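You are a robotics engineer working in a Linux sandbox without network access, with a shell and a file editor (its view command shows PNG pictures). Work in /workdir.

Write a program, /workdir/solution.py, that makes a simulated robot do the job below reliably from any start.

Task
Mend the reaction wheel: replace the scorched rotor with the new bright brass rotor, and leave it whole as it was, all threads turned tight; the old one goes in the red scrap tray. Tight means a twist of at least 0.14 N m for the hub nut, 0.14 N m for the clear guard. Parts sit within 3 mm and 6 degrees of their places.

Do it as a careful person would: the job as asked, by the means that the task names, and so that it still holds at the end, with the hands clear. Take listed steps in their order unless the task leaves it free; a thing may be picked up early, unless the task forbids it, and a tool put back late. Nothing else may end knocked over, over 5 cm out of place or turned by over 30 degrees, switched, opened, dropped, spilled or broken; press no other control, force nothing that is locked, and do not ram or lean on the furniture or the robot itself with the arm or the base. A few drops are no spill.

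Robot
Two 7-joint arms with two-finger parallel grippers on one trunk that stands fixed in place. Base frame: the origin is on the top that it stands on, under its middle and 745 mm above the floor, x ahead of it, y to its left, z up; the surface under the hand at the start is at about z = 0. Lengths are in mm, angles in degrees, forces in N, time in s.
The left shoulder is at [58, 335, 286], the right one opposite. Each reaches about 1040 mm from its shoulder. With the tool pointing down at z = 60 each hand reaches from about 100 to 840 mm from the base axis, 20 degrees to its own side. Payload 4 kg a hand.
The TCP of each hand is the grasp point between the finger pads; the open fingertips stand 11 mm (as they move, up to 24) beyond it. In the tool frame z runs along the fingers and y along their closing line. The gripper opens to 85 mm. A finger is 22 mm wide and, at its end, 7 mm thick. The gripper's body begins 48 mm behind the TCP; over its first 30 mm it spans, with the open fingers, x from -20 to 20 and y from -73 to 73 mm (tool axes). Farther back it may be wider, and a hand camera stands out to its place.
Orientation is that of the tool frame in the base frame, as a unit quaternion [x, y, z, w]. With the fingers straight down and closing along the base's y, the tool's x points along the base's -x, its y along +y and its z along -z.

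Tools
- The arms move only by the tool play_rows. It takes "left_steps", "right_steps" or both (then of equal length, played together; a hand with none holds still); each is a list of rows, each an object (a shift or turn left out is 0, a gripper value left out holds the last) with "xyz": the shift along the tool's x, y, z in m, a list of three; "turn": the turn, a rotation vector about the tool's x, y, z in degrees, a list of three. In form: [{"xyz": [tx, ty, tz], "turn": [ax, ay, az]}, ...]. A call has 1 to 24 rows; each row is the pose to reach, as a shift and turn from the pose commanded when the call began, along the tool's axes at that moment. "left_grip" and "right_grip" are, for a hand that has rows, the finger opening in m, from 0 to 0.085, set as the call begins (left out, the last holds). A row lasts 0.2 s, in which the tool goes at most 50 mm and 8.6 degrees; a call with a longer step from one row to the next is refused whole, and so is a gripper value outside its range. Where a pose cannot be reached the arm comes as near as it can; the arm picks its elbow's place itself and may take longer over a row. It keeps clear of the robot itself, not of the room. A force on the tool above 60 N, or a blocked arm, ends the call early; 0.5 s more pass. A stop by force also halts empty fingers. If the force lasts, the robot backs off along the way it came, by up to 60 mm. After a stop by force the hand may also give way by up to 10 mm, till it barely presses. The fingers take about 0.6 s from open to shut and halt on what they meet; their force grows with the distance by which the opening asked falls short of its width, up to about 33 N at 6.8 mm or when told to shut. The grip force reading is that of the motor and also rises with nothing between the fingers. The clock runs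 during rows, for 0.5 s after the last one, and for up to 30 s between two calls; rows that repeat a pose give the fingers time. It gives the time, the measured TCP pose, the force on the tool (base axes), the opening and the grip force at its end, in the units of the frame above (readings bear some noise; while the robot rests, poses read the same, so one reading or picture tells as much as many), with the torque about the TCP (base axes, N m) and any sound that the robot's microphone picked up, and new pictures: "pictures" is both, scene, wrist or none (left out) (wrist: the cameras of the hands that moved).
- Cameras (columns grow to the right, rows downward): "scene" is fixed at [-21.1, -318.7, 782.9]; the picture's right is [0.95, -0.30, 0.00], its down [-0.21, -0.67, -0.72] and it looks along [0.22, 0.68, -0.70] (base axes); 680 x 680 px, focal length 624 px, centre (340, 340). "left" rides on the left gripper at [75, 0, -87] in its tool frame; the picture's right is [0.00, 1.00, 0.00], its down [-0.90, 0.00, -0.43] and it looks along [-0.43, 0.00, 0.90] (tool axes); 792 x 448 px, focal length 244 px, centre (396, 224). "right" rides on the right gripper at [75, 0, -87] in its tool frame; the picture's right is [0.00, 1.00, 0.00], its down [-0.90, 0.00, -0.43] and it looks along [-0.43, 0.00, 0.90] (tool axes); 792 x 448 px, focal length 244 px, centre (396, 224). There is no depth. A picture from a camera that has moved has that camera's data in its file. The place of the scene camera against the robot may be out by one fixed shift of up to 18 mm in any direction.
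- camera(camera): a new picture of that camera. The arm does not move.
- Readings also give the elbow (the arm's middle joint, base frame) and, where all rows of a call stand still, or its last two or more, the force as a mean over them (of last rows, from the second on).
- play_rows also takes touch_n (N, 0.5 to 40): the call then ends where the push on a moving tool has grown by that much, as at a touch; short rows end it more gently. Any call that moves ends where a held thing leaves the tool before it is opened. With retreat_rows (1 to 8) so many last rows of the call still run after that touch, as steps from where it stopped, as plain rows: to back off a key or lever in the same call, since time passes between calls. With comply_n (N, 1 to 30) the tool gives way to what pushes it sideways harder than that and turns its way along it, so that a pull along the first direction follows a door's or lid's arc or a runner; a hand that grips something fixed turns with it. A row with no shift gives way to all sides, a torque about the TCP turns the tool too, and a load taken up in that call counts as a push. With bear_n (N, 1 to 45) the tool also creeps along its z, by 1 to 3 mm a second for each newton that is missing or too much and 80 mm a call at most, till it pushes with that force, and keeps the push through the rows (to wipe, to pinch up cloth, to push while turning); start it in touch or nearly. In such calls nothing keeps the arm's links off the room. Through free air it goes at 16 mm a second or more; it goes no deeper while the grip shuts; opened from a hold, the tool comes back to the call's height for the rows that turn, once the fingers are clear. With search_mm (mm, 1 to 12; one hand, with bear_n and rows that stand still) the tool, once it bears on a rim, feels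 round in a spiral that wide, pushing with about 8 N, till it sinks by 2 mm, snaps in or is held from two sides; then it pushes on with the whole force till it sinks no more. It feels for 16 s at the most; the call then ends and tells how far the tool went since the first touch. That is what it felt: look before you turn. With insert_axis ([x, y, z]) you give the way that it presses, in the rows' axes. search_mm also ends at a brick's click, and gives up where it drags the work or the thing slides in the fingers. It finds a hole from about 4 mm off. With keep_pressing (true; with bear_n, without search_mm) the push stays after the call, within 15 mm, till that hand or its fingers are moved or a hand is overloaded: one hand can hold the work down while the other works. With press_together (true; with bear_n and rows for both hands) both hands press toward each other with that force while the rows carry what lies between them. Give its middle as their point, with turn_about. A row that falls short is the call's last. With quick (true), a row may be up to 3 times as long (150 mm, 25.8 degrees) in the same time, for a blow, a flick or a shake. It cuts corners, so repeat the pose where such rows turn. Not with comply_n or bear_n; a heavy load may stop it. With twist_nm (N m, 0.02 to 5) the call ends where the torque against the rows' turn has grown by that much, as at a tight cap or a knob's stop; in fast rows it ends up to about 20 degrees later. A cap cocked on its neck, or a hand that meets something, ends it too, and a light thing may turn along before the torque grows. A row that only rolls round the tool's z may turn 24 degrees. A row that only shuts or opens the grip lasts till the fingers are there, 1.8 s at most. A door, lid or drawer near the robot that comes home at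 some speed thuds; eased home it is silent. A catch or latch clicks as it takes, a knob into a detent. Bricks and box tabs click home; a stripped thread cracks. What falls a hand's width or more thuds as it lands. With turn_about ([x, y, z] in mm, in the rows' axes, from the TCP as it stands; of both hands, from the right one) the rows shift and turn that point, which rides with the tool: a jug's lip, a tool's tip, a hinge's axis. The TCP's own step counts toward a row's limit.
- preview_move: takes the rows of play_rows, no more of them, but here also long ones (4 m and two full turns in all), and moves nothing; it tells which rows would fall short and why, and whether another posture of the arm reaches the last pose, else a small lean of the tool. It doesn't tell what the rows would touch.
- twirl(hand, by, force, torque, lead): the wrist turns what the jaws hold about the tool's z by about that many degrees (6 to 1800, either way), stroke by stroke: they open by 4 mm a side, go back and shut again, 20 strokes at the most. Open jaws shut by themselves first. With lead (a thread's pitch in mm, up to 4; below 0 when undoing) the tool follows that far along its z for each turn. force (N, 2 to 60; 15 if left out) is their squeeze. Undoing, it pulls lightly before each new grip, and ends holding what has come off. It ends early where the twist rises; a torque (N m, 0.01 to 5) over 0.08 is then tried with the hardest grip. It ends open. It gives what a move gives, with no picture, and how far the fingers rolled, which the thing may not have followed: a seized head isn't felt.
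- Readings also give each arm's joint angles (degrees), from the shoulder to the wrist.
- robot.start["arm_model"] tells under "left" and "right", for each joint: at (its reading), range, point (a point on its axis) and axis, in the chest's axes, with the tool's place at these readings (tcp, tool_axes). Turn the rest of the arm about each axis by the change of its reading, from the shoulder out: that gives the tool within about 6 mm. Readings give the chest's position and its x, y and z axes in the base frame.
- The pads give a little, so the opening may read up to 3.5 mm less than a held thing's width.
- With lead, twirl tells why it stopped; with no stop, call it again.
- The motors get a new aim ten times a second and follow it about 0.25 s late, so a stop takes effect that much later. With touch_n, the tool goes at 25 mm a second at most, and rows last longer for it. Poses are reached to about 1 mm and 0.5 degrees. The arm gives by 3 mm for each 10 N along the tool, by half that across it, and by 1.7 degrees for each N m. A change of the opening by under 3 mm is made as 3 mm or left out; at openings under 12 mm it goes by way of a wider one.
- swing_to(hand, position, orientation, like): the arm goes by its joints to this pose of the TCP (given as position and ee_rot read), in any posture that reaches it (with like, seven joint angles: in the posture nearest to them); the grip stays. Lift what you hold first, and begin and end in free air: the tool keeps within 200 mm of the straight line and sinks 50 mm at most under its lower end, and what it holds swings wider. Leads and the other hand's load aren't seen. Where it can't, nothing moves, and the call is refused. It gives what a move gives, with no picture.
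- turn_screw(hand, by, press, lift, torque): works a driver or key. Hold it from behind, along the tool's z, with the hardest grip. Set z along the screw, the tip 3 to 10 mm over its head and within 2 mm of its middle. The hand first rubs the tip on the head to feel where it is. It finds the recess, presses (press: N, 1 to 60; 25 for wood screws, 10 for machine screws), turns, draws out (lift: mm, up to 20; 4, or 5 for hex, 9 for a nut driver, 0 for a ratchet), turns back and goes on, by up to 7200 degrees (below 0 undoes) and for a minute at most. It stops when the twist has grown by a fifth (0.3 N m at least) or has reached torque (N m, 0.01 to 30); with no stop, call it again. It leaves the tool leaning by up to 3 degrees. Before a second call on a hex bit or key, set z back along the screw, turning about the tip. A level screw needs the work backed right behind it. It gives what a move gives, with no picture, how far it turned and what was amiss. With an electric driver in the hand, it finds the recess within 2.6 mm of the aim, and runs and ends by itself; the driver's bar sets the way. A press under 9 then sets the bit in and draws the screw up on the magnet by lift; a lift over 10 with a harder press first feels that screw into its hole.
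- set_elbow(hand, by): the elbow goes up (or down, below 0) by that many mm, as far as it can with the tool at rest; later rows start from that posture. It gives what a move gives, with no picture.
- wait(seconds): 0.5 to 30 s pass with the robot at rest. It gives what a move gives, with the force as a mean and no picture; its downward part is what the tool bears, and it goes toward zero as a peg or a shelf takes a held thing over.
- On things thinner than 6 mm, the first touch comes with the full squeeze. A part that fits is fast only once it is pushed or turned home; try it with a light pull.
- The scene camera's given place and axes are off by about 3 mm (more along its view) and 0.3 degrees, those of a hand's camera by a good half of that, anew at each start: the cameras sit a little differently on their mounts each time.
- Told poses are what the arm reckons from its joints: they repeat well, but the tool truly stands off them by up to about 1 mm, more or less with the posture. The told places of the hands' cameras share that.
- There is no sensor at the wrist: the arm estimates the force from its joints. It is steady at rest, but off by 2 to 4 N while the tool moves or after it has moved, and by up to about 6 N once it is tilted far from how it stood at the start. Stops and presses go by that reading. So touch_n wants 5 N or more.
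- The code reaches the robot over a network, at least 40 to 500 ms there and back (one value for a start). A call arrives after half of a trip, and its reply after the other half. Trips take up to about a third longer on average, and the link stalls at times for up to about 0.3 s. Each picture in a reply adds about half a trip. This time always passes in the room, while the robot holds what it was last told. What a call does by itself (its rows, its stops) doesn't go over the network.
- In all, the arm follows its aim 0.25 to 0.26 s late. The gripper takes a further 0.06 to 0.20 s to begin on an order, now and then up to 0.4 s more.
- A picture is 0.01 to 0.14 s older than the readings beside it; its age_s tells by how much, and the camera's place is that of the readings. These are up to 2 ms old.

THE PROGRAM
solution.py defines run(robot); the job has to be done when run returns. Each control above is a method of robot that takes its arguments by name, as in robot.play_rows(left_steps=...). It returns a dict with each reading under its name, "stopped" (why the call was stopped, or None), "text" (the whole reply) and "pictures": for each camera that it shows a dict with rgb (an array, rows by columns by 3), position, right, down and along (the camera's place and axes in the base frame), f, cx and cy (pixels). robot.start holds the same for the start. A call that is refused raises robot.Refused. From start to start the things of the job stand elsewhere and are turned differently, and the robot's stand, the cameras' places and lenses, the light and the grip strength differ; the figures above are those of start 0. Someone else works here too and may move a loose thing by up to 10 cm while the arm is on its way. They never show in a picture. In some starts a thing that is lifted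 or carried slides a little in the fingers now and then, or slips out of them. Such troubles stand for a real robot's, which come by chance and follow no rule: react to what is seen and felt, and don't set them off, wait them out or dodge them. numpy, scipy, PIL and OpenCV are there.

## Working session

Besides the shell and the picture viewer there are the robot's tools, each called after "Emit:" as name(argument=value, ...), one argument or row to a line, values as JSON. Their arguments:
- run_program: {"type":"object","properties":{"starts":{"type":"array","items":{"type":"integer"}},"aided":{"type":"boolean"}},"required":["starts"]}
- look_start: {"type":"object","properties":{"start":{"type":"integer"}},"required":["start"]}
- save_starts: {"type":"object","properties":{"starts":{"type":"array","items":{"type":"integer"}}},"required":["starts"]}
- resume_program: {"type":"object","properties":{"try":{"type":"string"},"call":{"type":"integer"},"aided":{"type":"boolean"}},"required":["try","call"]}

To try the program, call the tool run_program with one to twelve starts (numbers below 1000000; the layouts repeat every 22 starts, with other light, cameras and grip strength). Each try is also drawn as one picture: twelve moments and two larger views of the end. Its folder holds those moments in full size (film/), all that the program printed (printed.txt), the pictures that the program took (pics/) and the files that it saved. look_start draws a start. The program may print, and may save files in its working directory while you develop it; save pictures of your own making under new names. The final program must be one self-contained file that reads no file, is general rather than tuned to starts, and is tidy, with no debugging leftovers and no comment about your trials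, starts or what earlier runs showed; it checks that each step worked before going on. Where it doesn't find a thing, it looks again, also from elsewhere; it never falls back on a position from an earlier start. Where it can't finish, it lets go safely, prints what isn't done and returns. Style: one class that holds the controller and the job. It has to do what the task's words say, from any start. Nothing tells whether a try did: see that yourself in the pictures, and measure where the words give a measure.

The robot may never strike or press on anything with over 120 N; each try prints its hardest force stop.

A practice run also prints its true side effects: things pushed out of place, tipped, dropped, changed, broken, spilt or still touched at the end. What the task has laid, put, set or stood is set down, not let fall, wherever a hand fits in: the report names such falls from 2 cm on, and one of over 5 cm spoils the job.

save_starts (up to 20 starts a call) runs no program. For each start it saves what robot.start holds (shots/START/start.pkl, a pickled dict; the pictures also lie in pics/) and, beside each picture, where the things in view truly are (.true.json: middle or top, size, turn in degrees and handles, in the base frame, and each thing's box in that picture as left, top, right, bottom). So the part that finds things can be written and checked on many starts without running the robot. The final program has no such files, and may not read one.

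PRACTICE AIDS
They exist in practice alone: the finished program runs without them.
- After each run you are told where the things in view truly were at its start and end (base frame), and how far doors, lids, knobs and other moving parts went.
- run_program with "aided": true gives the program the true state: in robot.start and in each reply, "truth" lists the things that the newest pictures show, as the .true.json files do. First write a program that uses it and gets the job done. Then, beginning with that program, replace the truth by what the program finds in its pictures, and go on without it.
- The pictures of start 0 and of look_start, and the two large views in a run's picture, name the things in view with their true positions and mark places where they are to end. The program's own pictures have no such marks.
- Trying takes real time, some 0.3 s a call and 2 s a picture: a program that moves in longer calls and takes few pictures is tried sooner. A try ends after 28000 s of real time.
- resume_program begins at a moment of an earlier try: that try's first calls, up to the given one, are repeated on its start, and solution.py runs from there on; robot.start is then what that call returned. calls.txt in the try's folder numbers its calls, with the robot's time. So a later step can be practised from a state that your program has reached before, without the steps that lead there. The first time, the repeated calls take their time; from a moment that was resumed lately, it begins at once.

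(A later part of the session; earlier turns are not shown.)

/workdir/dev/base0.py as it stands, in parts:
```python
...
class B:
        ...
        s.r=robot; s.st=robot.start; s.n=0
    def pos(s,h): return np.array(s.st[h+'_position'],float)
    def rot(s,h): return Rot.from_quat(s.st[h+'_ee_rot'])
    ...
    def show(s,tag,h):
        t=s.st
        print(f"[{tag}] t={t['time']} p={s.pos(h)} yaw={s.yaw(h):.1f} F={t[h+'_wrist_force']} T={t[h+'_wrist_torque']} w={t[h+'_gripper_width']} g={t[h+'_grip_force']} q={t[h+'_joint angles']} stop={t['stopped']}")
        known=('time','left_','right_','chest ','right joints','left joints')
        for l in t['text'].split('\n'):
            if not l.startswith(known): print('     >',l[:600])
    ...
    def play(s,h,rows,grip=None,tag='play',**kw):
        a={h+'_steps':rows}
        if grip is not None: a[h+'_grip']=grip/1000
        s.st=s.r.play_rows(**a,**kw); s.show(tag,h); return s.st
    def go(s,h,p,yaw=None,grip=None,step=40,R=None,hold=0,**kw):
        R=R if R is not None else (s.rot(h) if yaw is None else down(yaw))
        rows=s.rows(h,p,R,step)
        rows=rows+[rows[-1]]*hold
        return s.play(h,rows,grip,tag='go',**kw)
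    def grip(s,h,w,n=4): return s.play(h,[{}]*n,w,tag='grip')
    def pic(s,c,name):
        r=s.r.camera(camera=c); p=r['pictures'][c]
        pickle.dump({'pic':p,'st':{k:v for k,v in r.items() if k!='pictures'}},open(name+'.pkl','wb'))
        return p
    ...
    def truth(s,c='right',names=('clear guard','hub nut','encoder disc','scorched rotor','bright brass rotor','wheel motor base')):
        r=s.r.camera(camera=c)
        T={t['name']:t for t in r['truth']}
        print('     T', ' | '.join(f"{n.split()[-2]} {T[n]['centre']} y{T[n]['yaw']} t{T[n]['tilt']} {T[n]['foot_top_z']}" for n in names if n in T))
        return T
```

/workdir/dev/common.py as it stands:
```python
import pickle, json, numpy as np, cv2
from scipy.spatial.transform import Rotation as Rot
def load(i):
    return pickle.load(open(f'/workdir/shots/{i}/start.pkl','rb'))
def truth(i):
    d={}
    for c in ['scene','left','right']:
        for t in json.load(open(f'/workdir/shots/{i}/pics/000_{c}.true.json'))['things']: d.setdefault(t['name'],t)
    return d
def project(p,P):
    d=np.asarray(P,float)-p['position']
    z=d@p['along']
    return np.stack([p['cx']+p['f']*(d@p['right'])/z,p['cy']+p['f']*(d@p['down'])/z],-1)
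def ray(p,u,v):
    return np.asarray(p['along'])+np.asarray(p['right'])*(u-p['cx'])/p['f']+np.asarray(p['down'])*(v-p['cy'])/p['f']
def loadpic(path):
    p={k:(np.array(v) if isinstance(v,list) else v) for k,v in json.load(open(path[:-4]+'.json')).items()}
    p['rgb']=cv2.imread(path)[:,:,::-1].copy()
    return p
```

```bash
cd /workdir/runs; cut -c1-210 $(ls -d 0* | tail -1)/printed.txt | head -20
```

```text
[go] t=148.3 p=[140.   85.4 113.8] yaw=-60.5 F=[-0.9, 0.8, 0.0] T=[-0.15, -0.23, -0.16] w=50.7 g=0.1 q=[60.2, 32.7, -26.9, 106.2, 19.7, 45.8, 22.2] stop=None
[go] t=149.1 p=[140.1  84.3 115.2] yaw=-59.8 F=[-1.0, 0.4, 1.1] T=[-0.06, -0.17, -0.21] w=50.7 g=0.1 q=[60.5, 32.4, -26.8, 106.5, 20.2, 45.8, 22.1] stop=None
[grip] t=150.5 p=[140.4  84.5 115.4] yaw=-59.8 F=[-1.3, 0.0, 3.5] T=[-0.09, -0.23, -0.22] w=33.3 g=39.7 q=[60.5, 32.4, -26.8, 106.5, 20.3, 45.8, 22.1] stop=None
[play] t=152.2 p=[140.6  84.7 115.5] yaw=-14.5 F=[3.6, -0.2, 1.4] T=[-0.03, 0.11, -0.08] w=33.3 g=39.7 q=[51.6, 36.0, -40.8, 106.4, 31.1, 48.9, 57.4] stop=None
     T clear [140.0, 85.0, 59.0] y155.0 t0 [16.0, 102.0] | motor [140.0, 85.0, 34.0] y-70.0 t0 [0.0, 68.0]
[play] t=154.2 p=[140.3  85.1 115.6] yaw=30.4 F=[-0.2, -0.8, 0.9] T=[0.17, 0.03, -0.04] w=33.3 g=39.4 q=[44.3, 41.4, -54.1, 106.2, 41.7, 54.1, 92.9] stop=None
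     T clear [140.0, 85.0, 59.0] y-160.0 t0 [16.0, 102.0] | motor [140.0, 85.0, 34.0] y-71.0 t0 [0.0, 68.0]
[play] t=156.2 p=[140.1  85.2 115.7] yaw=75.5 F=[-0.1, 2.2, -0.6] T=[0.21, 0.32, -0.1] w=33.3 g=39.7 q=[38.9, 48.7, -66.6, 105.9, 51.4, 61.7, 129.5] stop=None
     T clear [140.0, 85.0, 60.0] y-115.0 t0 [17.0, 103.0] | motor [140.0, 85.0, 34.0] y-71.0 t0 [0.0, 68.0]
[play] t=158.0 p=[139.5  84.1 115.9] yaw=120.3 F=[-0.7, -1.0, 0.7] T=[-0.24, 0.22, -0.09] w=33.3 g=39.5 q=[35.8, 69.6, -92.1, 105.5, 69.8, 86.7, 159.2] stop=None
     T clear [140.0, 84.0, 60.0] y-70.0 t0 [16.0, 103.0] | motor [140.0, 83.0, 34.0] y-71.0 t0 [0.0, 68.0]
[pull] t=159.4 p=[139.4  83.9 116.4] yaw=120.2 F=[-0.3, -0.6, -1.6] T=[-0.21, 0.26, -0.11] w=33.3 g=39.6 q=[35.8, 69.4, -92.1, 105.7, 69.8, 86.7, 159.0] stop=None
     T clear [140.0, 84.0, 60.0] y-70.0 t0 [17.0, 104.0] | motor [140.0, 83.0, 34.0] y-71.0 t0 [0.0, 68.0]
[back] t=160.8 p=[139.7  84.2 115.8] yaw=120.2 F=[-1.4, -2.9, 1.3] T=[-0.18, 0.32, -0.09] w=33.3 g=39.6 q=[35.8, 69.6, -92.0, 105.4, 69.7, 86.7, 159.3] stop=None
[grip] t=162.3 p=[140.2  84.7 115.4] yaw=120.3 F=[-0.7, -0.9, 1.3] T=[0.05, -0.01, -0.05] w=48.3 g=0.0 q=[35.5, 69.6, -92.1, 105.9, 70.1, 86.3, 159.0] stop=None
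[play] t=165.1 p=[140.   84.8 115.9] yaw=-60.1 F=[1.5, 0.3, 1.4] T=[-0.12, 0.33, 0.02] w=48.3 g=0.1 q=[102.5, 31.8, 33.7, 108.2, -23.4, 46.8, 63.4] stop=None
[grip] t=166.5 p=[139.8  84.6 115.5] yaw=-59.7 F=[1.2, 0.4, 2.1] T=[-0.11, 0.34, -0.02] w=33.3 g=39.8 q=[102.3, 31.8, 33.4, 108.2, -23.2, 46.7, 63.6] stop=None
[play] t=168.1 p=[139.7  84.3 115.6] yaw=-14.8 F=[-0.9, -1.6, 0.5] T=[-0.1, 0.17, -0.08] w=33.3 g=39.3 q=[78.5, 29.2, -0.7, 107.3, 0.8, 43.4, 85.5] stop=None
     T clear [140.0, 84.0, 60.0] y-25.0 t0 [17.0, 103.0] | motor [140.0, 84.0, 34.0] y-71.0 t0 [0.0, 68.0]
[play] t=170.0 p=[139.9  84.  115.6] yaw=30.5 F=[-1.7, -2.6, 1.5] T=[-0.29, 0.32, -0.08] w=33.3 g=39.9 q=[55.1, 34.4, -34.9, 106.1, 25.8, 47.8, 107.4] stop=None
```

```bash
cd /workdir
python3 - <<'EOF'
s=open('/workdir/dev/base0.py').read()
s=s.replace('''print(f"[{tag}] t={t['time']} ''','''print(f"[{tag}] {time.time()-s.t0:.0f}r t={t['time']} ''').replace("s.n=0","s.n=0; s.t0=time.time()")
s=s.replace(''' q={t[h+'_joint angles']} stop={t['stopped']}")''',''' stop={str(t['stopped'])[:110]}")''').replace("'left joints')","'left joints','stopped')")
s+='''    def at(s,h,p,yaw,grip=None):
        s.go(h,p,yaw,grip=grip); s.go(h,p,yaw)
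'''
open('/workdir/dev/base0.py','w').write(s)
EOF
cat dev/base0.py > solution.py; cat >> solution.py <<'EOF'
def run(robot):
    b=B(robot);h='right'
    w=np.array([140,84.])
    b.go(h,[*w,190],120,step=15)
    b.go(h,[*w,190],30); b.truth()
    b.go(h,[125,-105,190],30); b.pic('scene','s1')
    b.go(h,[125,-105,110],30)
    b.go(h,[125,-105,90],30,step=2,touch_n=6)
    b.grip(h,55,2); b.truth()
    b.go(h,[125,-105,170],30); b.truth()
    b.go(h,[*w,170],30); b.truth()
    b.go(h,[*w,110],30,grip=45); b.truth()
    b.at(h,[*w,85],-60)
    N=('hub nut','wheel motor base')
    b.truth(names=N)
    for k in range(14):
        b.grip(h,0,1)
        b.play(h,[{'turn':[0,0,-22.5*i],'xyz':[0,0,-1.25e-3*i/16]} for i in range(1,9)],twist_nm=0.45)
        z=b.pos(h)[2]
        b.play(h,[{'xyz':[0,0,-0.003]}]*2,tag='pull')
        T=b.truth(names=N)
        if b.pos(h)[2]-z>2.2 and T['wheel motor base']['foot_top_z'][0]<1: break
        b.play(h,[{'xyz':[0,0,0.003]}],tag='back')
        b.grip(h,34,1)
        b.play(h,[{'turn':[0,0,22.5*i]} for i in range(1,9)])
    b.go(h,[*w,130],120,step=10)
    b.go(h,[235,150,130],30); b.truth()
    b.go(h,[235,150,35],30)
    b.go(h,[235,150,20],30,step=2,touch_n=6)
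    b.grip(h,45,2); b.truth()
    b.go(h,[235,150,70],30); b.truth()
    b.go(h,[235,150,130],30); b.truth()
    b.go(h,[*w,130],30); T=b.truth()
EOF
```

```text
(no output)
```

Emit:
resume_program(
  try="006_start5",
  call=53,
  aided=true,
)

```text
start 5: the program ran to its end; ended at 338 s after 119 calls; force stops 0; side effects: none; picture: runs/007_start5/film.png
truly, at the start (base frame, mm): wheel motor base middle [140.0, 85.0, 34.0], turned -70.0 degrees; bright brass rotor middle [55.0, 203.0, 8.0], turned -16.0 degrees; encoder disc middle [140.0, 85.0, 52.0], turned -70.0 degrees; clear guard middle [140.0, 85.0, 55.0], turned -70.0 degrees; scorched rotor middle [140.0, 85.0, 38.0], turned -70.0 degrees; scrap top [284.0, 310.0, 4.0], turned -105.0 degrees; leaflet middle [393.0, 18.0, 133.0], turned -132.0 degrees; red scrap tray middle [284.0, 310.0, 15.0], turned -105.0 degrees
truly, at the end (base frame, mm): wheel motor base middle [138.0, 81.0, 34.0], turned -54.0 degrees; bright brass rotor middle [55.0, 203.0, 8.0], turned -16.0 degrees; encoder disc middle [138.0, 82.0, 52.0], turned -54.0 degrees; hub nut middle [233.0, 149.0, 6.0], turned 8.0 degrees; clear guard middle [125.0, -105.0, 43.0], turned 19.0 degrees; scorched rotor middle [138.0, 82.0, 38.0], turned -54.0 degrees; scrap top [284.0, 310.0, 4.0], turned -105.0 degrees; leaflet middle [423.0, 2.0, 133.0], turned -124.0 degrees; red scrap tray middle [284.0, 310.0, 15.0], turned -105.0 degrees
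=[0.0, 0.07, -0.08] w=22.1 g=39.8 stop=None
[go] 296r t=328.4 p=[234.7 149.9 130.1] yaw=29.7 F=[-1.0, -0.5, 1.5] T=[0.02, -0.03, -0.08] w=22.1 g=39.6 stop=None
     T clear [125.0, -105.0, 43.0] y19.0 t0 [0.0, 86.0] | hub [233.0, 149.0, 110.0] y7.0 t0 [104.0, 116.0] | encoder [138.0, 82.0, 52.0] y-54.0 t0 [46.0, 59.0] | scorched [138.0, 82.0, 38.0] y-54.0 t0 [30.0, 46.0] | brass [55.0, 203.0, 8.0] y-16.0 t0 [0.0, 16.0] | motor [138.0, 81.0, 34.0] y-54.0 t0 [0.0, 68.0]
[go] 300r t=329.9 p=[235.1 148.8  34.4] yaw=30.4 F=[-0.9, 0.0, 0.9] T=[-0.04, -0.14, -0.08] w=22.1 g=40.1 stop=None
[go] 303r t=332.2 p=[235.1 150.   26.2] yaw=30.1 F=[1.0, -0.3, 0.1] T=[-0.07, 0.18, -0.11] w=22.1 g=40.4 stop=stopped in row 8 (right hand): the force on the tool changed by as much as was asked; the commanded pose now l
[grip] 305r t=333.6 p=[235.1 150.   26.2] yaw=30.1 F=[1.3, -0.2, -0.3] T=[-0.04, 0.21, -0.14] w=45.2 g=0.0 stop=None
     T clear [125.0, -105.0, 43.0] y19.0 t0 [0.0, 86.0] | hub [233.0, 149.0, 6.0] y8.0 t0 [0.0, 12.0] | encoder [138.0, 82.0, 52.0] y-54.0 t0 [46.0, 59.0] | scorched [138.0, 82.0, 38.0] y-54.0 t0 [30.0, 46.0] | brass [55.0, 203.0, 8.0] y-16.0 t0 [0.0, 16.0] | motor [138.0, 81.0, 34.0] y-54.0 t0 [0.0, 68.0]
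[go] 307r t=334.8 p=[235.1 150.1  69.8] yaw=29.8 F=[0.2, 0.0, 0.3] T=[0.03, 0.08, -0.15] w=45.2 g=0.0 stop=None
     T clear [125.0, -105.0, 43.0] y19.0 t0 [0.0, 86.0] | hub [233.0, 149.0, 6.0] y8.0 t0 [0.0, 12.0] | encoder [138.0, 82.0, 52.0] y-54.0 t0 [46.0, 59.0] | scorched [138.0, 82.0, 38.0] y-54.0 t0 [30.0, 46.0] | brass [55.0, 203.0, 8.0] y-16.0 t0 [0.0, 16.0] | motor [138.0, 81.0, 34.0] y-54.0 t0 [0.0, 68.0]
[go] 310r t=336.2 p=[235.1 149.4 130.6] yaw=29.8 F=[-0.1, -0.3, -0.7] T=[0.12, -0.01, -0.19] w=45.2 g=0.1 stop=None
     T clear [125.0, -105.0, 43.0] y19.0 t0 [0.0, 86.0] | hub [233.0, 149.0, 6.0] y8.0 t0 [0.0, 12.0] | encoder [138.0, 82.0, 52.0] y-54.0 t0 [46.0, 59.0] | scorched [138.0, 82.0, 38.0] y-54.0 t0 [30.0, 46.0] | brass [55.0, 203.0, 8.0] y-16.0 t0 [0.0, 16.0] | motor [138.0, 81.0, 34.0] y-54.0 t0 [0.0, 68.0]
[go] 313r t=337.6 p=[139.9  84.2 129.6] yaw=30.3 F=[0.7, 0.8, 1.5] T=[-0.04, 0.07, -0.16] w=45.2 g=0.1 stop=None
     T clear [125.0, -105.0, 43.0] y19.0 t0 [0.0, 86.0] | hub [233.0, 149.0, 6.0] y8.0 t0 [0.0, 12.0] | encoder [138.0, 82.0, 52.0] y-54.0 t0 [46.0, 59.0] | scorched [138.0, 82.0, 38.0] y-54.0 t0 [30.0, 46.0] | brass [55.0, 203.0, 8.0] y-16.0 t0 [0.0, 16.0] | motor [138.0, 81.0, 34.0] y-54.0 t0 [0.0, 68.0]
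```

```bash
cd /workdir/runs/007_start5; sed -e 's/ | encoder.*| motor/ | motor/' -e 's/ g=[0-9.]*//' -e 's/ stop=None//' -e 's/\.0\b//g' printed.txt | cut -c1-175 | grep -v '^\[grip\]' | head -112 | tail -104
```

```text
[go] 2r t=178.1 p=[140.3  84.2 189.8] yaw=120.2 F=[-0.9, 0.7, -0.9] T=[-0.17, -0.15, -0.12] w=33.3
[go] 7r t=181.1 p=[139.7  83.6 189.9] yaw=30.1 F=[-1.5, -1.8, -0.7] T=[0.17, -0.11, -0.12] w=33.3
     T clear [140, 85, 135] y20 t1 [91, 179] | hub [140, 84, 65] y-71 t0 [59, 71] | motor [140, 84, 34] y-71 t0 [0, 68]
[go] 10r t=183 p=[ 124.3 -105.3  190.3] yaw=30.1 F=[1.4, 0.1, -0.9] T=[-0.05, 0.36, -0.21] w=33.3
[go] 13r t=184.4 p=[ 125.1 -104.9  110. ] yaw=30.1 F=[0.5, -0.1, -0.3] T=[0.01, 0.1, 0.07] w=33.3
[go] 16r t=186.7 p=[ 125.2 -104.8   99.1] yaw=29.5 F=[-0.7, -0.4, 0.8] T=[0.03, -0.07, 0] w=33.3 stop=stopped in row 8 (right hand): the force on the tool changed by as much a
     T clear [125, -105, 43] y19 t0 [0, 86] | hub [140, 84, 65] y-71 t0 [59, 71] | motor [140, 84, 34] y-71 t0 [0, 68]
[go] 19r t=189.1 p=[ 125.6 -104.6  169.8] yaw=30 F=[0.2, -0.1, 0] T=[0, 0.04, -0.21] w=55.8
     T clear [125, -105, 43] y19 t0 [0, 86] | hub [140, 84, 65] y-71 t0 [59, 71] | motor [140, 84, 34] y-71 t0 [0, 68]
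[go] 22r t=191.7 p=[139.1  84.  170.6] yaw=30.1 F=[-0.3, -0.6, 1] T=[-0.09, -0.01, -0.19] w=55.8
     T clear [125, -105, 43] y19 t0 [0, 86] | hub [140, 84, 65] y-71 t0 [59, 71] | motor [140, 84, 34] y-71 t0 [0, 68]
[go] 24r t=192.9 p=[140.3  84.1 110.1] yaw=30.1 F=[0.8, -0.2, 0.9] T=[-0.04, 0.23, 0.01] w=45.6
     T clear [125, -105, 43] y19 t0 [0, 86] | hub [140, 84, 65] y-71 t0 [59, 71] | motor [140, 84, 34] y-71 t0 [0, 68]
[go] 29r t=196.8 p=[139.8  84.   83.9] yaw=-60.1 F=[0.3, 1.2, 0.1] T=[-0.12, 0.07, 0.1] w=45.6
[go] 30r t=197.7 p=[139.8  83.8  84.8] yaw=-60.1 F=[-0.4, 0.6, 0.9] T=[-0.01, -0.07, 0.05] w=45.6
     T hub [140, 84, 65] y-71 t0 [59, 71] | motor [140, 84, 34] y-71 t0 [0, 68]
[play] 44r t=202.9 p=[140.7  82.8  85.4] yaw=120.4 F=[-1.2, -3, 0.2] T=[0.01, -0.08, -0.16] w=22.1
[pull] 47r t=203.9 p=[139.8  83.7  85.3] yaw=120.1 F=[1.3, -0.9, -8.9] T=[0.13, 0.05, -0.13] w=22.1
     T hub [140, 83, 66] y98 t0 [60, 72] | motor [140, 83, 34] y-69 t0 [0, 68]
[back] 52r t=205 p=[139.7  83.8  85.3] yaw=120.1 F=[0.9, -2.2, 0.2] T=[0.09, 0.02, -0.12] w=22.1
[play] 58r t=208.8 p=[140.1  83.9  86. ] yaw=-60.3 F=[0.2, -0.6, -0.3] T=[0.05, 0.08, -0.05] w=34.3
[play] 68r t=212.6 p=[141.9  83.6  86.3] yaw=119.9 F=[1.1, -3, -0.2] T=[-0.07, -0.03, -0.13] w=22.1
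[pull] 71r t=213.6 p=[139.9  83.7  86.3] yaw=119.9 F=[0, 0.7, -7.4] T=[-0.11, -0.03, -0.08] w=22.1
     T hub [139, 84, 66] y-82 t0 [60, 72] | motor [139, 84, 34] y-68 t0 [0, 68]
[back] 74r t=214.6 p=[139.8  83.5  86.3] yaw=119.9 F=[-0.3, -0.8, 0.8] T=[-0.17, -0.01, -0.1] w=22.1
[play] 79r t=218.4 p=[139.6  84.2  86.2] yaw=-60.3 F=[-0.7, -1.2, 0.1] T=[0.03, -0.07, -0.12] w=34.3
[play] 91r t=222.4 p=[141.8  83.3  86.2] yaw=120 F=[2.7, -1.5, 0] T=[-0.17, -0.09, -0.08] w=22.1
[pull] 94r t=223.4 p=[139.7  83.4  86.3] yaw=120 F=[0.4, -0.1, -8.5] T=[-0.02, -0.02, -0.08] w=22.1
     T hub [140, 83, 67] y98 t0 [61, 73] | motor [140, 83, 34] y-67 t0 [0, 68]
[back] 98r t=225.2 p=[139.7  83.4  86.3] yaw=120 F=[0, -0.7, -0.4] T=[0, -0.01, -0.06] w=22.1
[play] 102r t=229.7 p=[139.3  83.2  87.3] yaw=-60.5 F=[-0.2, -0.1, 1] T=[-0.01, 0.01, -0.16] w=34.3
[play] 112r t=233.7 p=[141.9  83.6  87.6] yaw=119.7 F=[2.5, -1.4, -0.2] T=[-0.03, 0.13, 0] w=22.1
[pull] 114r t=234.7 p=[140.2  83.6  87.6] yaw=119.7 F=[0.3, -0.3, -7.4] T=[0.06, 0.17, -0.03] w=22.1
     T hub [140, 84, 68] y-83 t0 [61, 74] | motor [140, 84, 34] y-66 t0 [0, 68]
[back] 117r t=235.8 p=[140.1  83.6  87.5] yaw=119.7 F=[-0.1, -1.7, 0.1] T=[0.03, 0.18, -0.04] w=22.1
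[play] 121r t=239.6 p=[139.   83.3  87.8] yaw=-60.4 F=[-1.4, -0.8, 0.5] T=[0.01, -0.07, -0.08] w=34.3
[play] 130r t=243.3 p=[141.6  83.6  88.1] yaw=120.1 F=[0.6, -2, 1.2] T=[-0.13, -0.09, -0.1] w=22.1
[pull] 134r t=244.4 p=[139.7  83.3  88.2] yaw=120 F=[0.5, 0.2, -6.6] T=[-0.02, -0.06, -0.08] w=22.1
     T hub [140, 82, 68] y98 t0 [62, 74] | motor [140, 82, 34] y-64 t0 [0, 68]
[back] 138r t=245.4 p=[139.6  83.3  88.2] yaw=120 F=[-0.2, -1.2, 1.3] T=[-0.05, -0.07, -0.12] w=22.1
[play] 143r t=249.2 p=[139.1  83.6  88.3] yaw=-60.4 F=[1.1, 0, 0.6] T=[0.04, 0.21, -0.12] w=34.3
[play] 153r t=253.2 p=[141.2  84.   89. ] yaw=120 F=[0.6, -3, -0.3] T=[-0.18, 0.03, -0.12] w=22.1
[pull] 156r t=254.2 p=[140.2  84.   88.9] yaw=119.9 F=[0.8, 1.2, -7.8] T=[-0.26, 0.02, -0.09] w=22.1
     T hub [139, 85, 69] y-82 t0 [63, 75] | motor [139, 85, 34] y-63 t0 [0, 68]
[back] 160r t=255.2 p=[140.1  83.9  88.9] yaw=119.9 F=[0.6, -0.3, -0.1] T=[-0.24, 0.05, -0.1] w=22.1
[play] 164r t=259 p=[139.9  84.4  89.4] yaw=-60.4 F=[-0.1, -0.2, 1.9] T=[-0.1, -0.15, -0.18] w=34.3
[play] 174r t=263 p=[141.3  83.2  89.2] yaw=119.7 F=[1.6, -1.5, 1.1] T=[-0.18, 0.12, -0.07] w=22.1
[pull] 177r t=264 p=[140.3  83.   89.2] yaw=119.7 F=[1, -0.1, -6.7] T=[-0.07, 0.18, -0.1] w=22.1
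     T hub [141, 82, 69] y97 t0 [63, 75] | motor [141, 82, 34] y-62 t0 [0, 68]
[back] 180r t=265 p=[140.1  83.6  89.2] yaw=119.7 F=[0.3, -0.8, 1.9] T=[-0.05, 0.08, -0.09] w=22.1
[play] 184r t=269 p=[139.9  83.9  89.5] yaw=-60.4 F=[-0.4, -1.5, -0.1] T=[0.17, -0.02, 0.02] w=34.3
[play] 195r t=273.5 p=[142.   84.1  89.7] yaw=120 F=[1.9, -2.2, 1.2] T=[-0.11, 0.01, -0.08] w=22.1
[pull] 197r t=274.5 p=[139.8  83.9  89.8] yaw=120 F=[0.1, -0.6, -7] T=[0.09, 0, -0.06] w=22.1
     T hub [139, 85, 70] y-82 t0 [64, 76] | motor [139, 85, 34] y-61 t0 [0, 68]
[back] 199r t=275.5 p=[139.7  83.9  89.7] yaw=120 F=[-0.3, -1.8, 0.9] T=[0.05, -0.01, -0.05] w=22.1
[play] 203r t=279.3 p=[139.8  83.5  90.3] yaw=-60.4 F=[0.3, -1.4, -0.5] T=[0.22, 0.09, -0.13] w=34.3
[play] 211r t=283.1 p=[141.4  83.3  90.5] yaw=120 F=[3.3, -0.3, 1] T=[-0.16, 0.19, -0.13] w=22.1
[pull] 213r t=284.1 p=[140.4  83.1  90.6] yaw=120.2 F=[1.1, 1, -6.5] T=[-0.15, 0.09, -0.11] w=22.1
     T hub [141, 82, 71] y98 t0 [65, 77] | motor [141, 82, 34] y-59 t0 [0, 68]
[back] 216r t=285.2 p=[140.2  83.2  90.6] yaw=120.2 F=[0.6, -0.2, 1.2] T=[-0.14, 0.12, -0.11] w=22.1
[play] 220r t=288.9 p=[139.6  83.9  91. ] yaw=-60 F=[-0.4, 0, 0.9] T=[-0.03, 0.03, -0.09] w=34.3
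[play] 228r t=292.7 p=[141.6  84.6  91.3] yaw=119.8 F=[1.7, -0.5, -0.1] T=[-0.06, -0.06, -0.07] w=22.1
[pull] 230r t=293.8 p=[139.9  83.4  91.1] yaw=119.8 F=[0.4, -0.6, -6.5] T=[0.01, -0.02, -0.12] w=22.1
     T hub [139, 85, 71] y-83 t0 [65, 77] | motor [139, 85, 34] y-58 t0 [0, 68]
[back] 233r t=294.8 p=[139.8  83.5  91.1] yaw=119.8 F=[0.2, -1.8, 0.7] T=[-0.01, 0.03, -0.12] w=22.1
[play] 237r t=298.8 p=[139.8  83.8  91.9] yaw=-60.4 F=[0, -0.7, 1.1] T=[0.15, 0, -0.12] w=34.3
[play] 248r t=302.7 p=[141.1  83.4  92.1] yaw=119.8 F=[1.7, 0.9, 0] T=[-0.3, 0.12, -0.08] w=22.1
[pull] 251r t=303.8 p=[139.9  83.2  91.9] yaw=119.7 F=[0.8, 0.7, -8.7] T=[-0.2, 0.15, -0.1] w=22.1
     T hub [141, 82, 72] y97 t0 [66, 78] | motor [141, 82, 34] y-56 t0 [0, 68]
[back] 254r t=304.8 p=[139.9  83.4  91.9] yaw=119.7 F=[0.4, 0.1, 0] T=[-0.24, 0.14, -0.1] w=22.1
[play] 258r t=308.7 p=[139.4  83.8  91.7] yaw=-59.9 F=[1, 0.6, 0.5] T=[-0.04, 0.14, -0.2] w=34.3
[play] 266r t=312.7 p=[141.4  84.   92. ] yaw=119.7 F=[0.7, -2.1, 0.5] T=[-0.05, -0.02, -0.02] w=22.1
[pull] 269r t=313.7 p=[139.8  82.8  92.1] yaw=120.3 F=[0.2, 1, -7] T=[-0.03, 0.15, -0.04] w=22.1
     T hub [138, 85, 72] y-83 t0 [66, 78] | motor [138, 85, 34] y-54 t0 [0, 68]
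[back] 272r t=314.8 p=[139.9  84.   92.2] yaw=120.3 F=[0.3, -0.2, 1.3] T=[0.06, 0.13, -0.04] w=22.1
[play] 275r t=318.6 p=[139.6  83.8  92.6] yaw=-60.3 F=[0.7, -0.5, 0.2] T=[-0.06, 0.07, -0.09] w=34.3
[play] 286r t=322.7 p=[140.4  83.8  93.8] yaw=119.7 F=[1.8, 0.1, 2.1] T=[-0.01, 0.14, -0.04] w=22.1
[pull] 288r t=323.7 p=[140.5  83.5  96. ] yaw=119.7 F=[1.9, -0.3, 1.1] T=[0.01, 0.22, -0.14] w=22.1
     T hub [141, 82, 76] y97 t1 [70, 82] | motor [138, 81, 34] y-54 t0 [0, 68]
[go] 291r t=325.3 p=[139.6  84.7 130. ] yaw=120.3 F=[0.1, 0, 1.1] T=[0, 0.07, -0.08] w=22.1
[go] 296r t=328.4 p=[234.7 149.9 130.1] yaw=29.7 F=[-1, -0.5, 1.5] T=[0.02, -0.03, -0.08] w=22.1
     T clear [125, -105, 43] y19 t0 [0, 86] | hub [233, 149, 110] y7 t0 [104, 116] | motor [138, 81, 34] y-54 t0 [0, 68]
[go] 300r t=329.9 p=[235.1 148.8  34.4] yaw=30.4 F=[-0.9, 0, 0.9] T=[-0.04, -0.14, -0.08] w=22.1
[go] 303r t=332.2 p=[235.1 150.   26.2] yaw=30.1 F=[1, -0.3, 0.1] T=[-0.07, 0.18, -0.11] w=22.1 stop=stopped in row 8 (right hand): the force on the tool changed by as much as
     T clear [125, -105, 43] y19 t0 [0, 86] | hub [233, 149, 6] y8 t0 [0, 12] | motor [138, 81, 34] y-54 t0 [0, 68]
[go] 307r t=334.8 p=[235.1 150.1  69.8] yaw=29.8 F=[0.2, 0, 0.3] T=[0.03, 0.08, -0.15] w=45.2
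     T clear [125, -105, 43] y19 t0 [0, 86] | hub [233, 149, 6] y8 t0 [0, 12] | motor [138, 81, 34] y-54 t0 [0, 68]
[go] 310r t=336.2 p=[235.1 149.4 130.6] yaw=29.8 F=[-0.1, -0.3, -0.7] T=[0.12, -0.01, -0.19] w=45.2
     T clear [125, -105, 43] y19 t0 [0, 86] | hub [233, 149, 6] y8 t0 [0, 12] | motor [138, 81, 34] y-54 t0 [0, 68]
[go] 313r t=337.6 p=[139.9  84.2 129.6] yaw=30.3 F=[0.7, 0.8, 1.5] T=[-0.04, 0.07, -0.16] w=45.2
     T clear [125, -105, 43] y19 t0 [0, 86] | hub [233, 149, 6] y8 t0 [0, 12] | motor [138, 81, 34] y-54 t0 [0, 68]
```

```bash
cd /workdir
cd runs/007_start5; tail -3 calls.txt; ls pics | tail -12; python3 -c "
import cv2,numpy as np,glob
fs=sorted(glob.glob('pics/*_right.png'))
print(len(fs))
L=[]
for f in [fs[1],fs[3],fs[5],fs[6],fs[-6],fs[-5],fs[-3],fs[-1]]:
    a=cv2.imread(f)[120:345,296:496][::-1,::-1]
    L.append(cv2.resize(a,None,fx=2.4,fy=2.4,interpolation=cv2.INTER_CUBIC))
cv2.imwrite('/workdir/tmp/b.png',np.vstack([np.hstack(L[:4]),np.hstack(L[4:])]))
"
```

```text
170 336.3 s camera
171 337.6 s play_rows
172 337.7 s camera
183_right.json
183_right.png
186_right.json
186_right.png
190_right.json
190_right.png
192_right.json
192_right.png
194_right.json
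194_right.png
197_right.json
197_right.png
24
```

View /workdir/tmp/b.png

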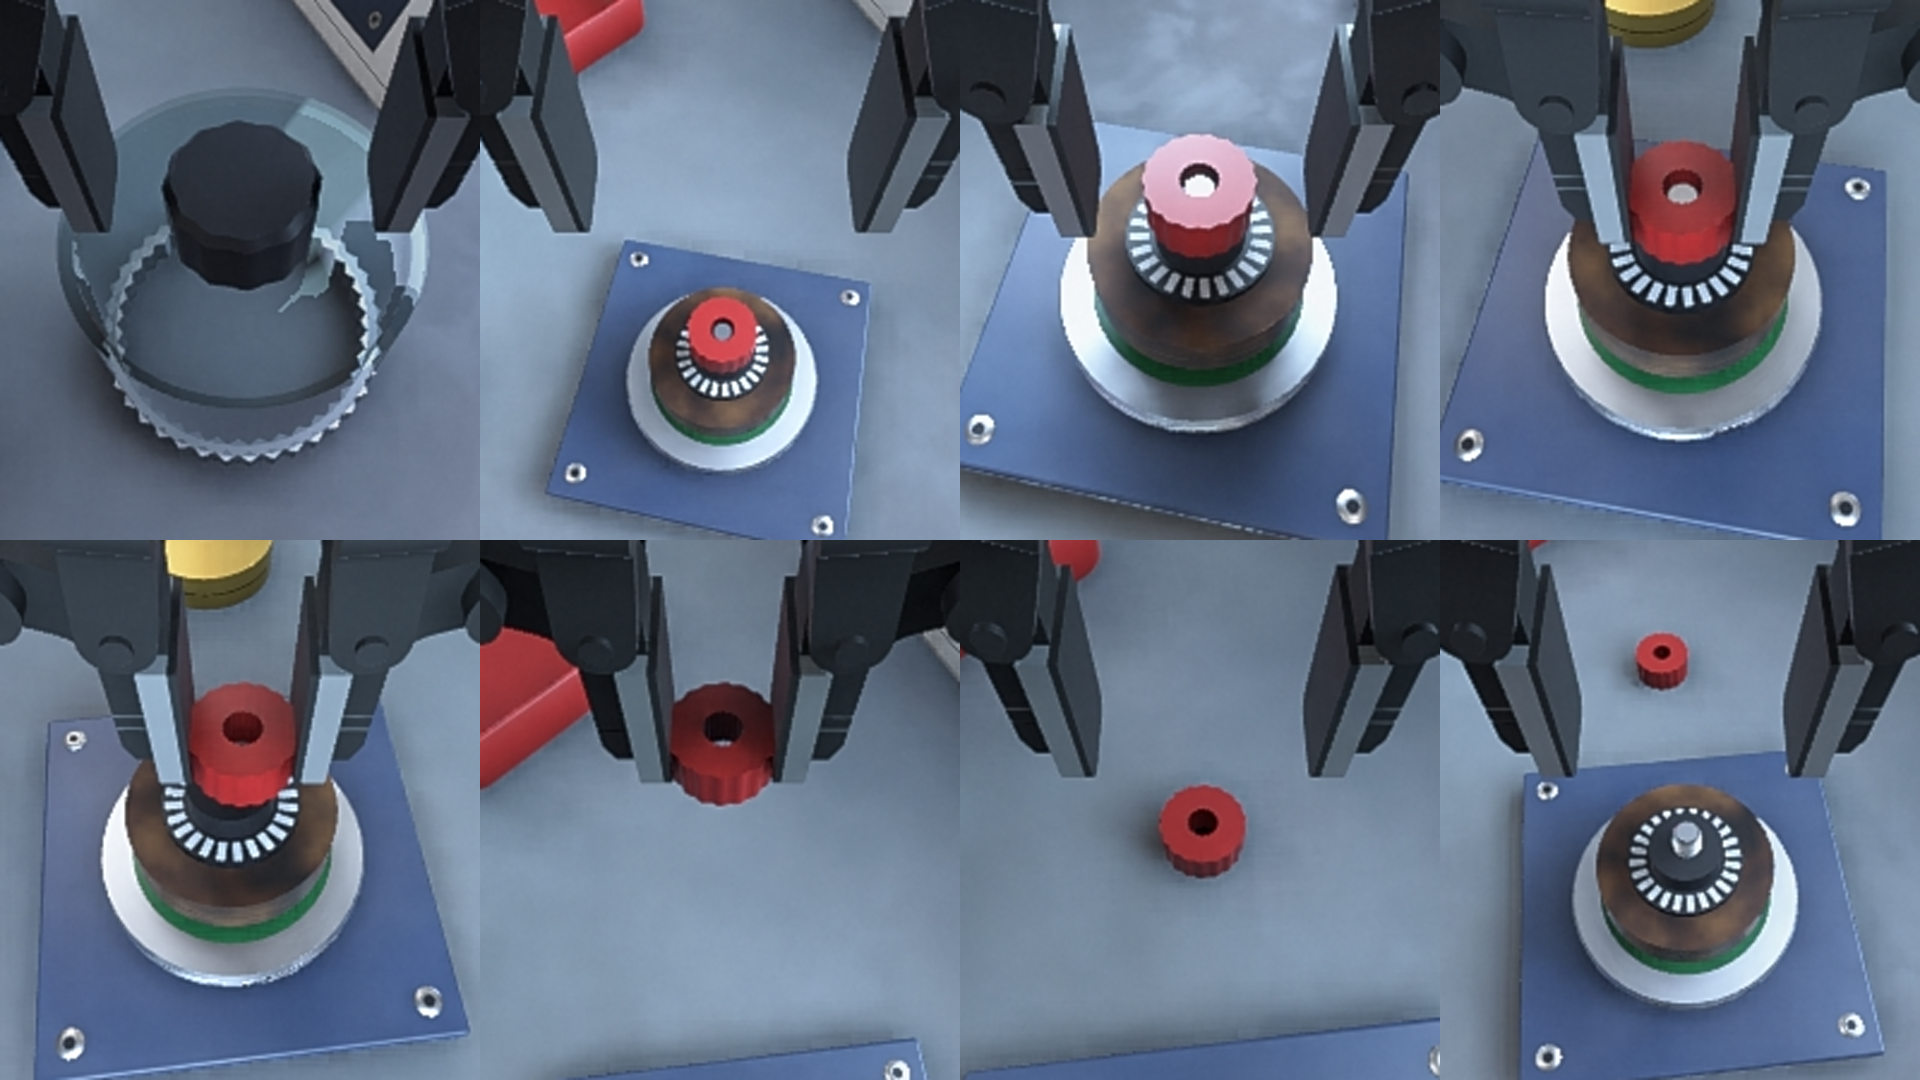

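```bash
cd /workdir/dev; cat > t3.py <<'EOF'
from common import *
out=[]
for i,h,ax in [(15,'left',0),(21,'left',0),(20,'left',1),(12,'right',1)]:
    s=load(i);p=s['pictures']['scene'];t=np.array(s[h+'_position']);R=Rot.from_quat(s[h+'_ee_rot']).as_matrix()
    a,z=np.meshgrid(np.arange(-120,130,.5),np.arange(-330,30,.5))
    P=t+a[...,None]*R[:,ax]+z[...,None]*R[:,2]
    uv=project(p,P).astype(np.float32)
    im=cv2.remap(p['rgb'][:,:,::-1].copy(),uv[...,0],uv[...,1],cv2.INTER_CUBIC)
    for x in range(-100,130,50):
        cv2.line(im,((x+120)*2,0),((x+120)*2,720),(0,255,0),1);cv2.putText(im,str(x),((x+120)*2,715),0,.5,(0,0,255),1)
    for y in range(-300,30,50):
        cv2.line(im,(0,(y+330)*2),(500,(y+330)*2),(0,255,0),1);cv2.putText(im,str(y),(0,(y+330)*2),0,.5,(0,0,255),1)
    out.append(im)
cv2.imwrite('/workdir/tmp/a.png',np.hstack(out))
EOF
python3 t3.py
```

```text
(no output)
```

View /workdir/tmp/a.png

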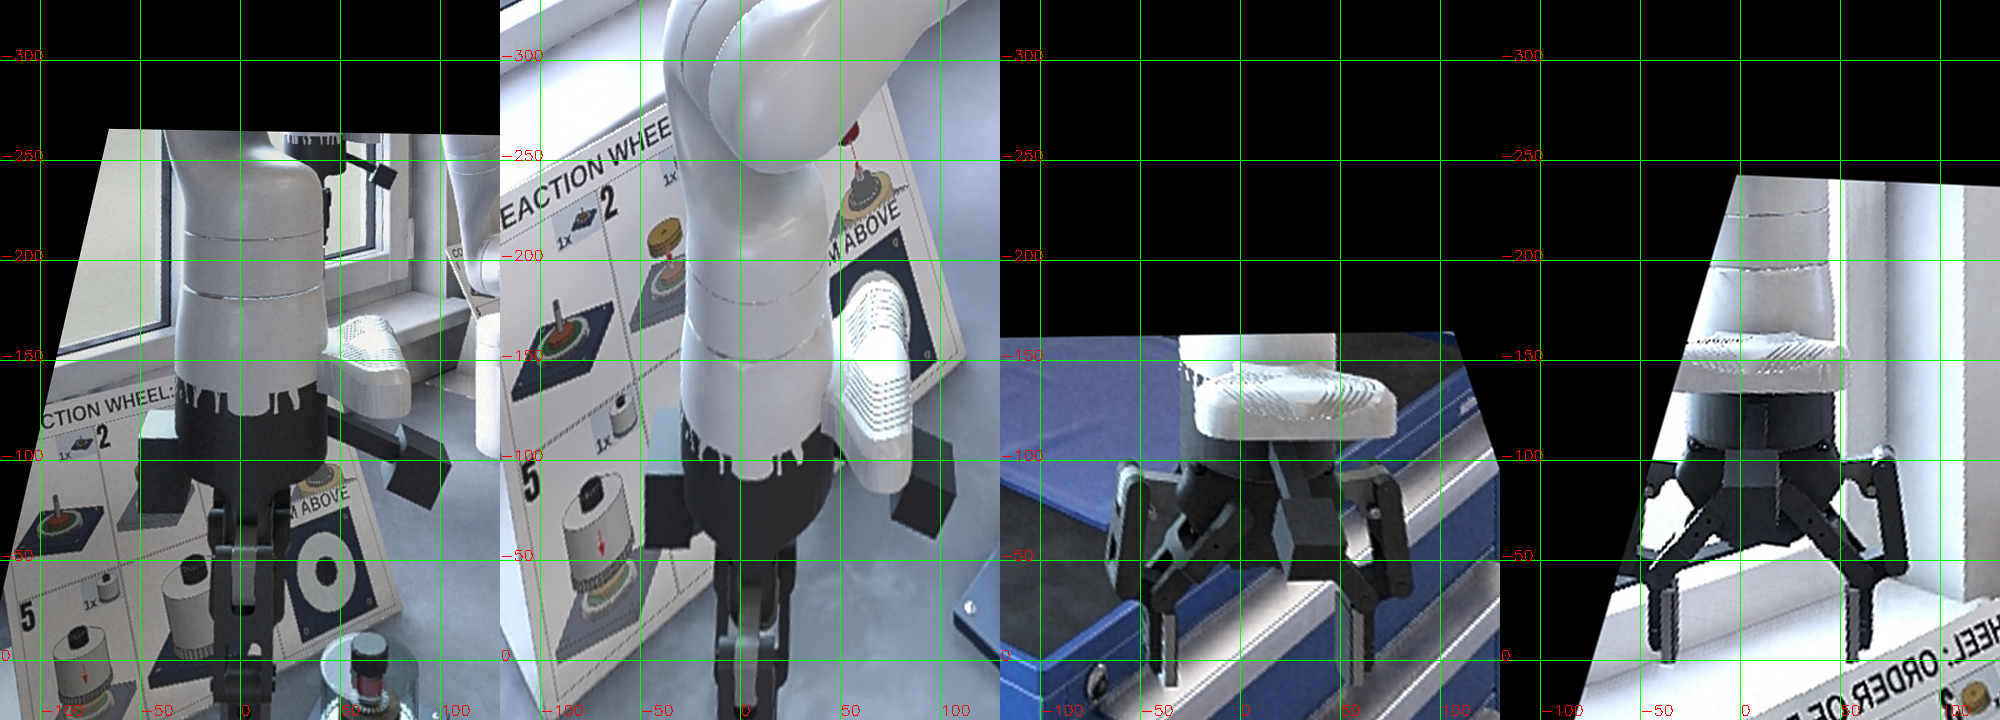

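```bash
cd /workdir/dev; cat > t4.py <<'EOF'
from common import *
def draw(p,segs,c,R,S=420):
    uv=project(p,np.array(c,float)); d=np.linalg.norm(np.array(c)-p['position']); k=S/(2*R*p['f']/d)
    M=np.array([[k,0,S/2-k*uv[0]],[0,k,S/2-k*uv[1]]])
    im=cv2.warpAffine(p['rgb'][:,:,::-1].copy(),M,(S,S),flags=cv2.INTER_CUBIC)
    for s in segs:
        q=project(p,np.array(s,float))*k+M[:,2]
        cv2.polylines(im,[np.round(q*16).astype(np.int32)],False,(0,255,0),1,cv2.LINE_AA,4)
    return im
def circ(x,y,z,r): 
    a=np.linspace(0,2*np.pi,40);return np.c_[x+r*np.cos(a),y+r*np.sin(a),z+0*a]
def rect(x0,x1,y,z): return [[x0,-y,z],[x1,-y,z],[x1,y,z],[x0,y,z],[x0,-y,z]]
segs=[circ(0,0,0,46),circ(0,0,45,46),rect(-75,62,27,112),rect(-75,62,27,98)]
L=[]
for path in ['runs/003_start5/pics/016_right.png','runs/003_start5/pics/009_right.png','runs/003_start5/pics/018_right.png','runs/003_start5/pics/015_right.png']:
    try: L.append(draw(loadpic('/workdir/'+path),segs,[20,0,70],100))
    except Exception as e: pass
L=L[:3]
for i in [2,4,13,18,12]: L.append(draw(load(i)['pictures']['scene'],segs,[0,0,70],110))
cv2.imwrite('/workdir/tmp/a.png',np.vstack([np.hstack(L[:4]),np.hstack(L[4:8])]))
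L=[]
for i in [0,12,20,19]:
    t=truth(i)['leaflet'];c=np.array(t['centre']);a=np.radians(t['yaw']);X=np.array([np.cos(a),np.sin(a),0]);Y=np.array([-np.sin(a),np.cos(a),0]);c[2]=0
    f=lambda x,y,z:c+x*X+y*Y+[0,0,z]
    segs=[[f(-210,-96,0),f(210,-96,0),f(210,38,265),f(-210,38,265),f(-210,-96,0)],[f(210,-96,0),f(210,96,0),f(-210,96,0),f(-210,-96,0)]]
    L.append(draw(load(i)['pictures']['scene'],segs,t['centre'],280))
cv2.imwrite('/workdir/tmp/b.png',np.hstack(L))
EOF
python3 t4.py
```

```text
(no output)
```

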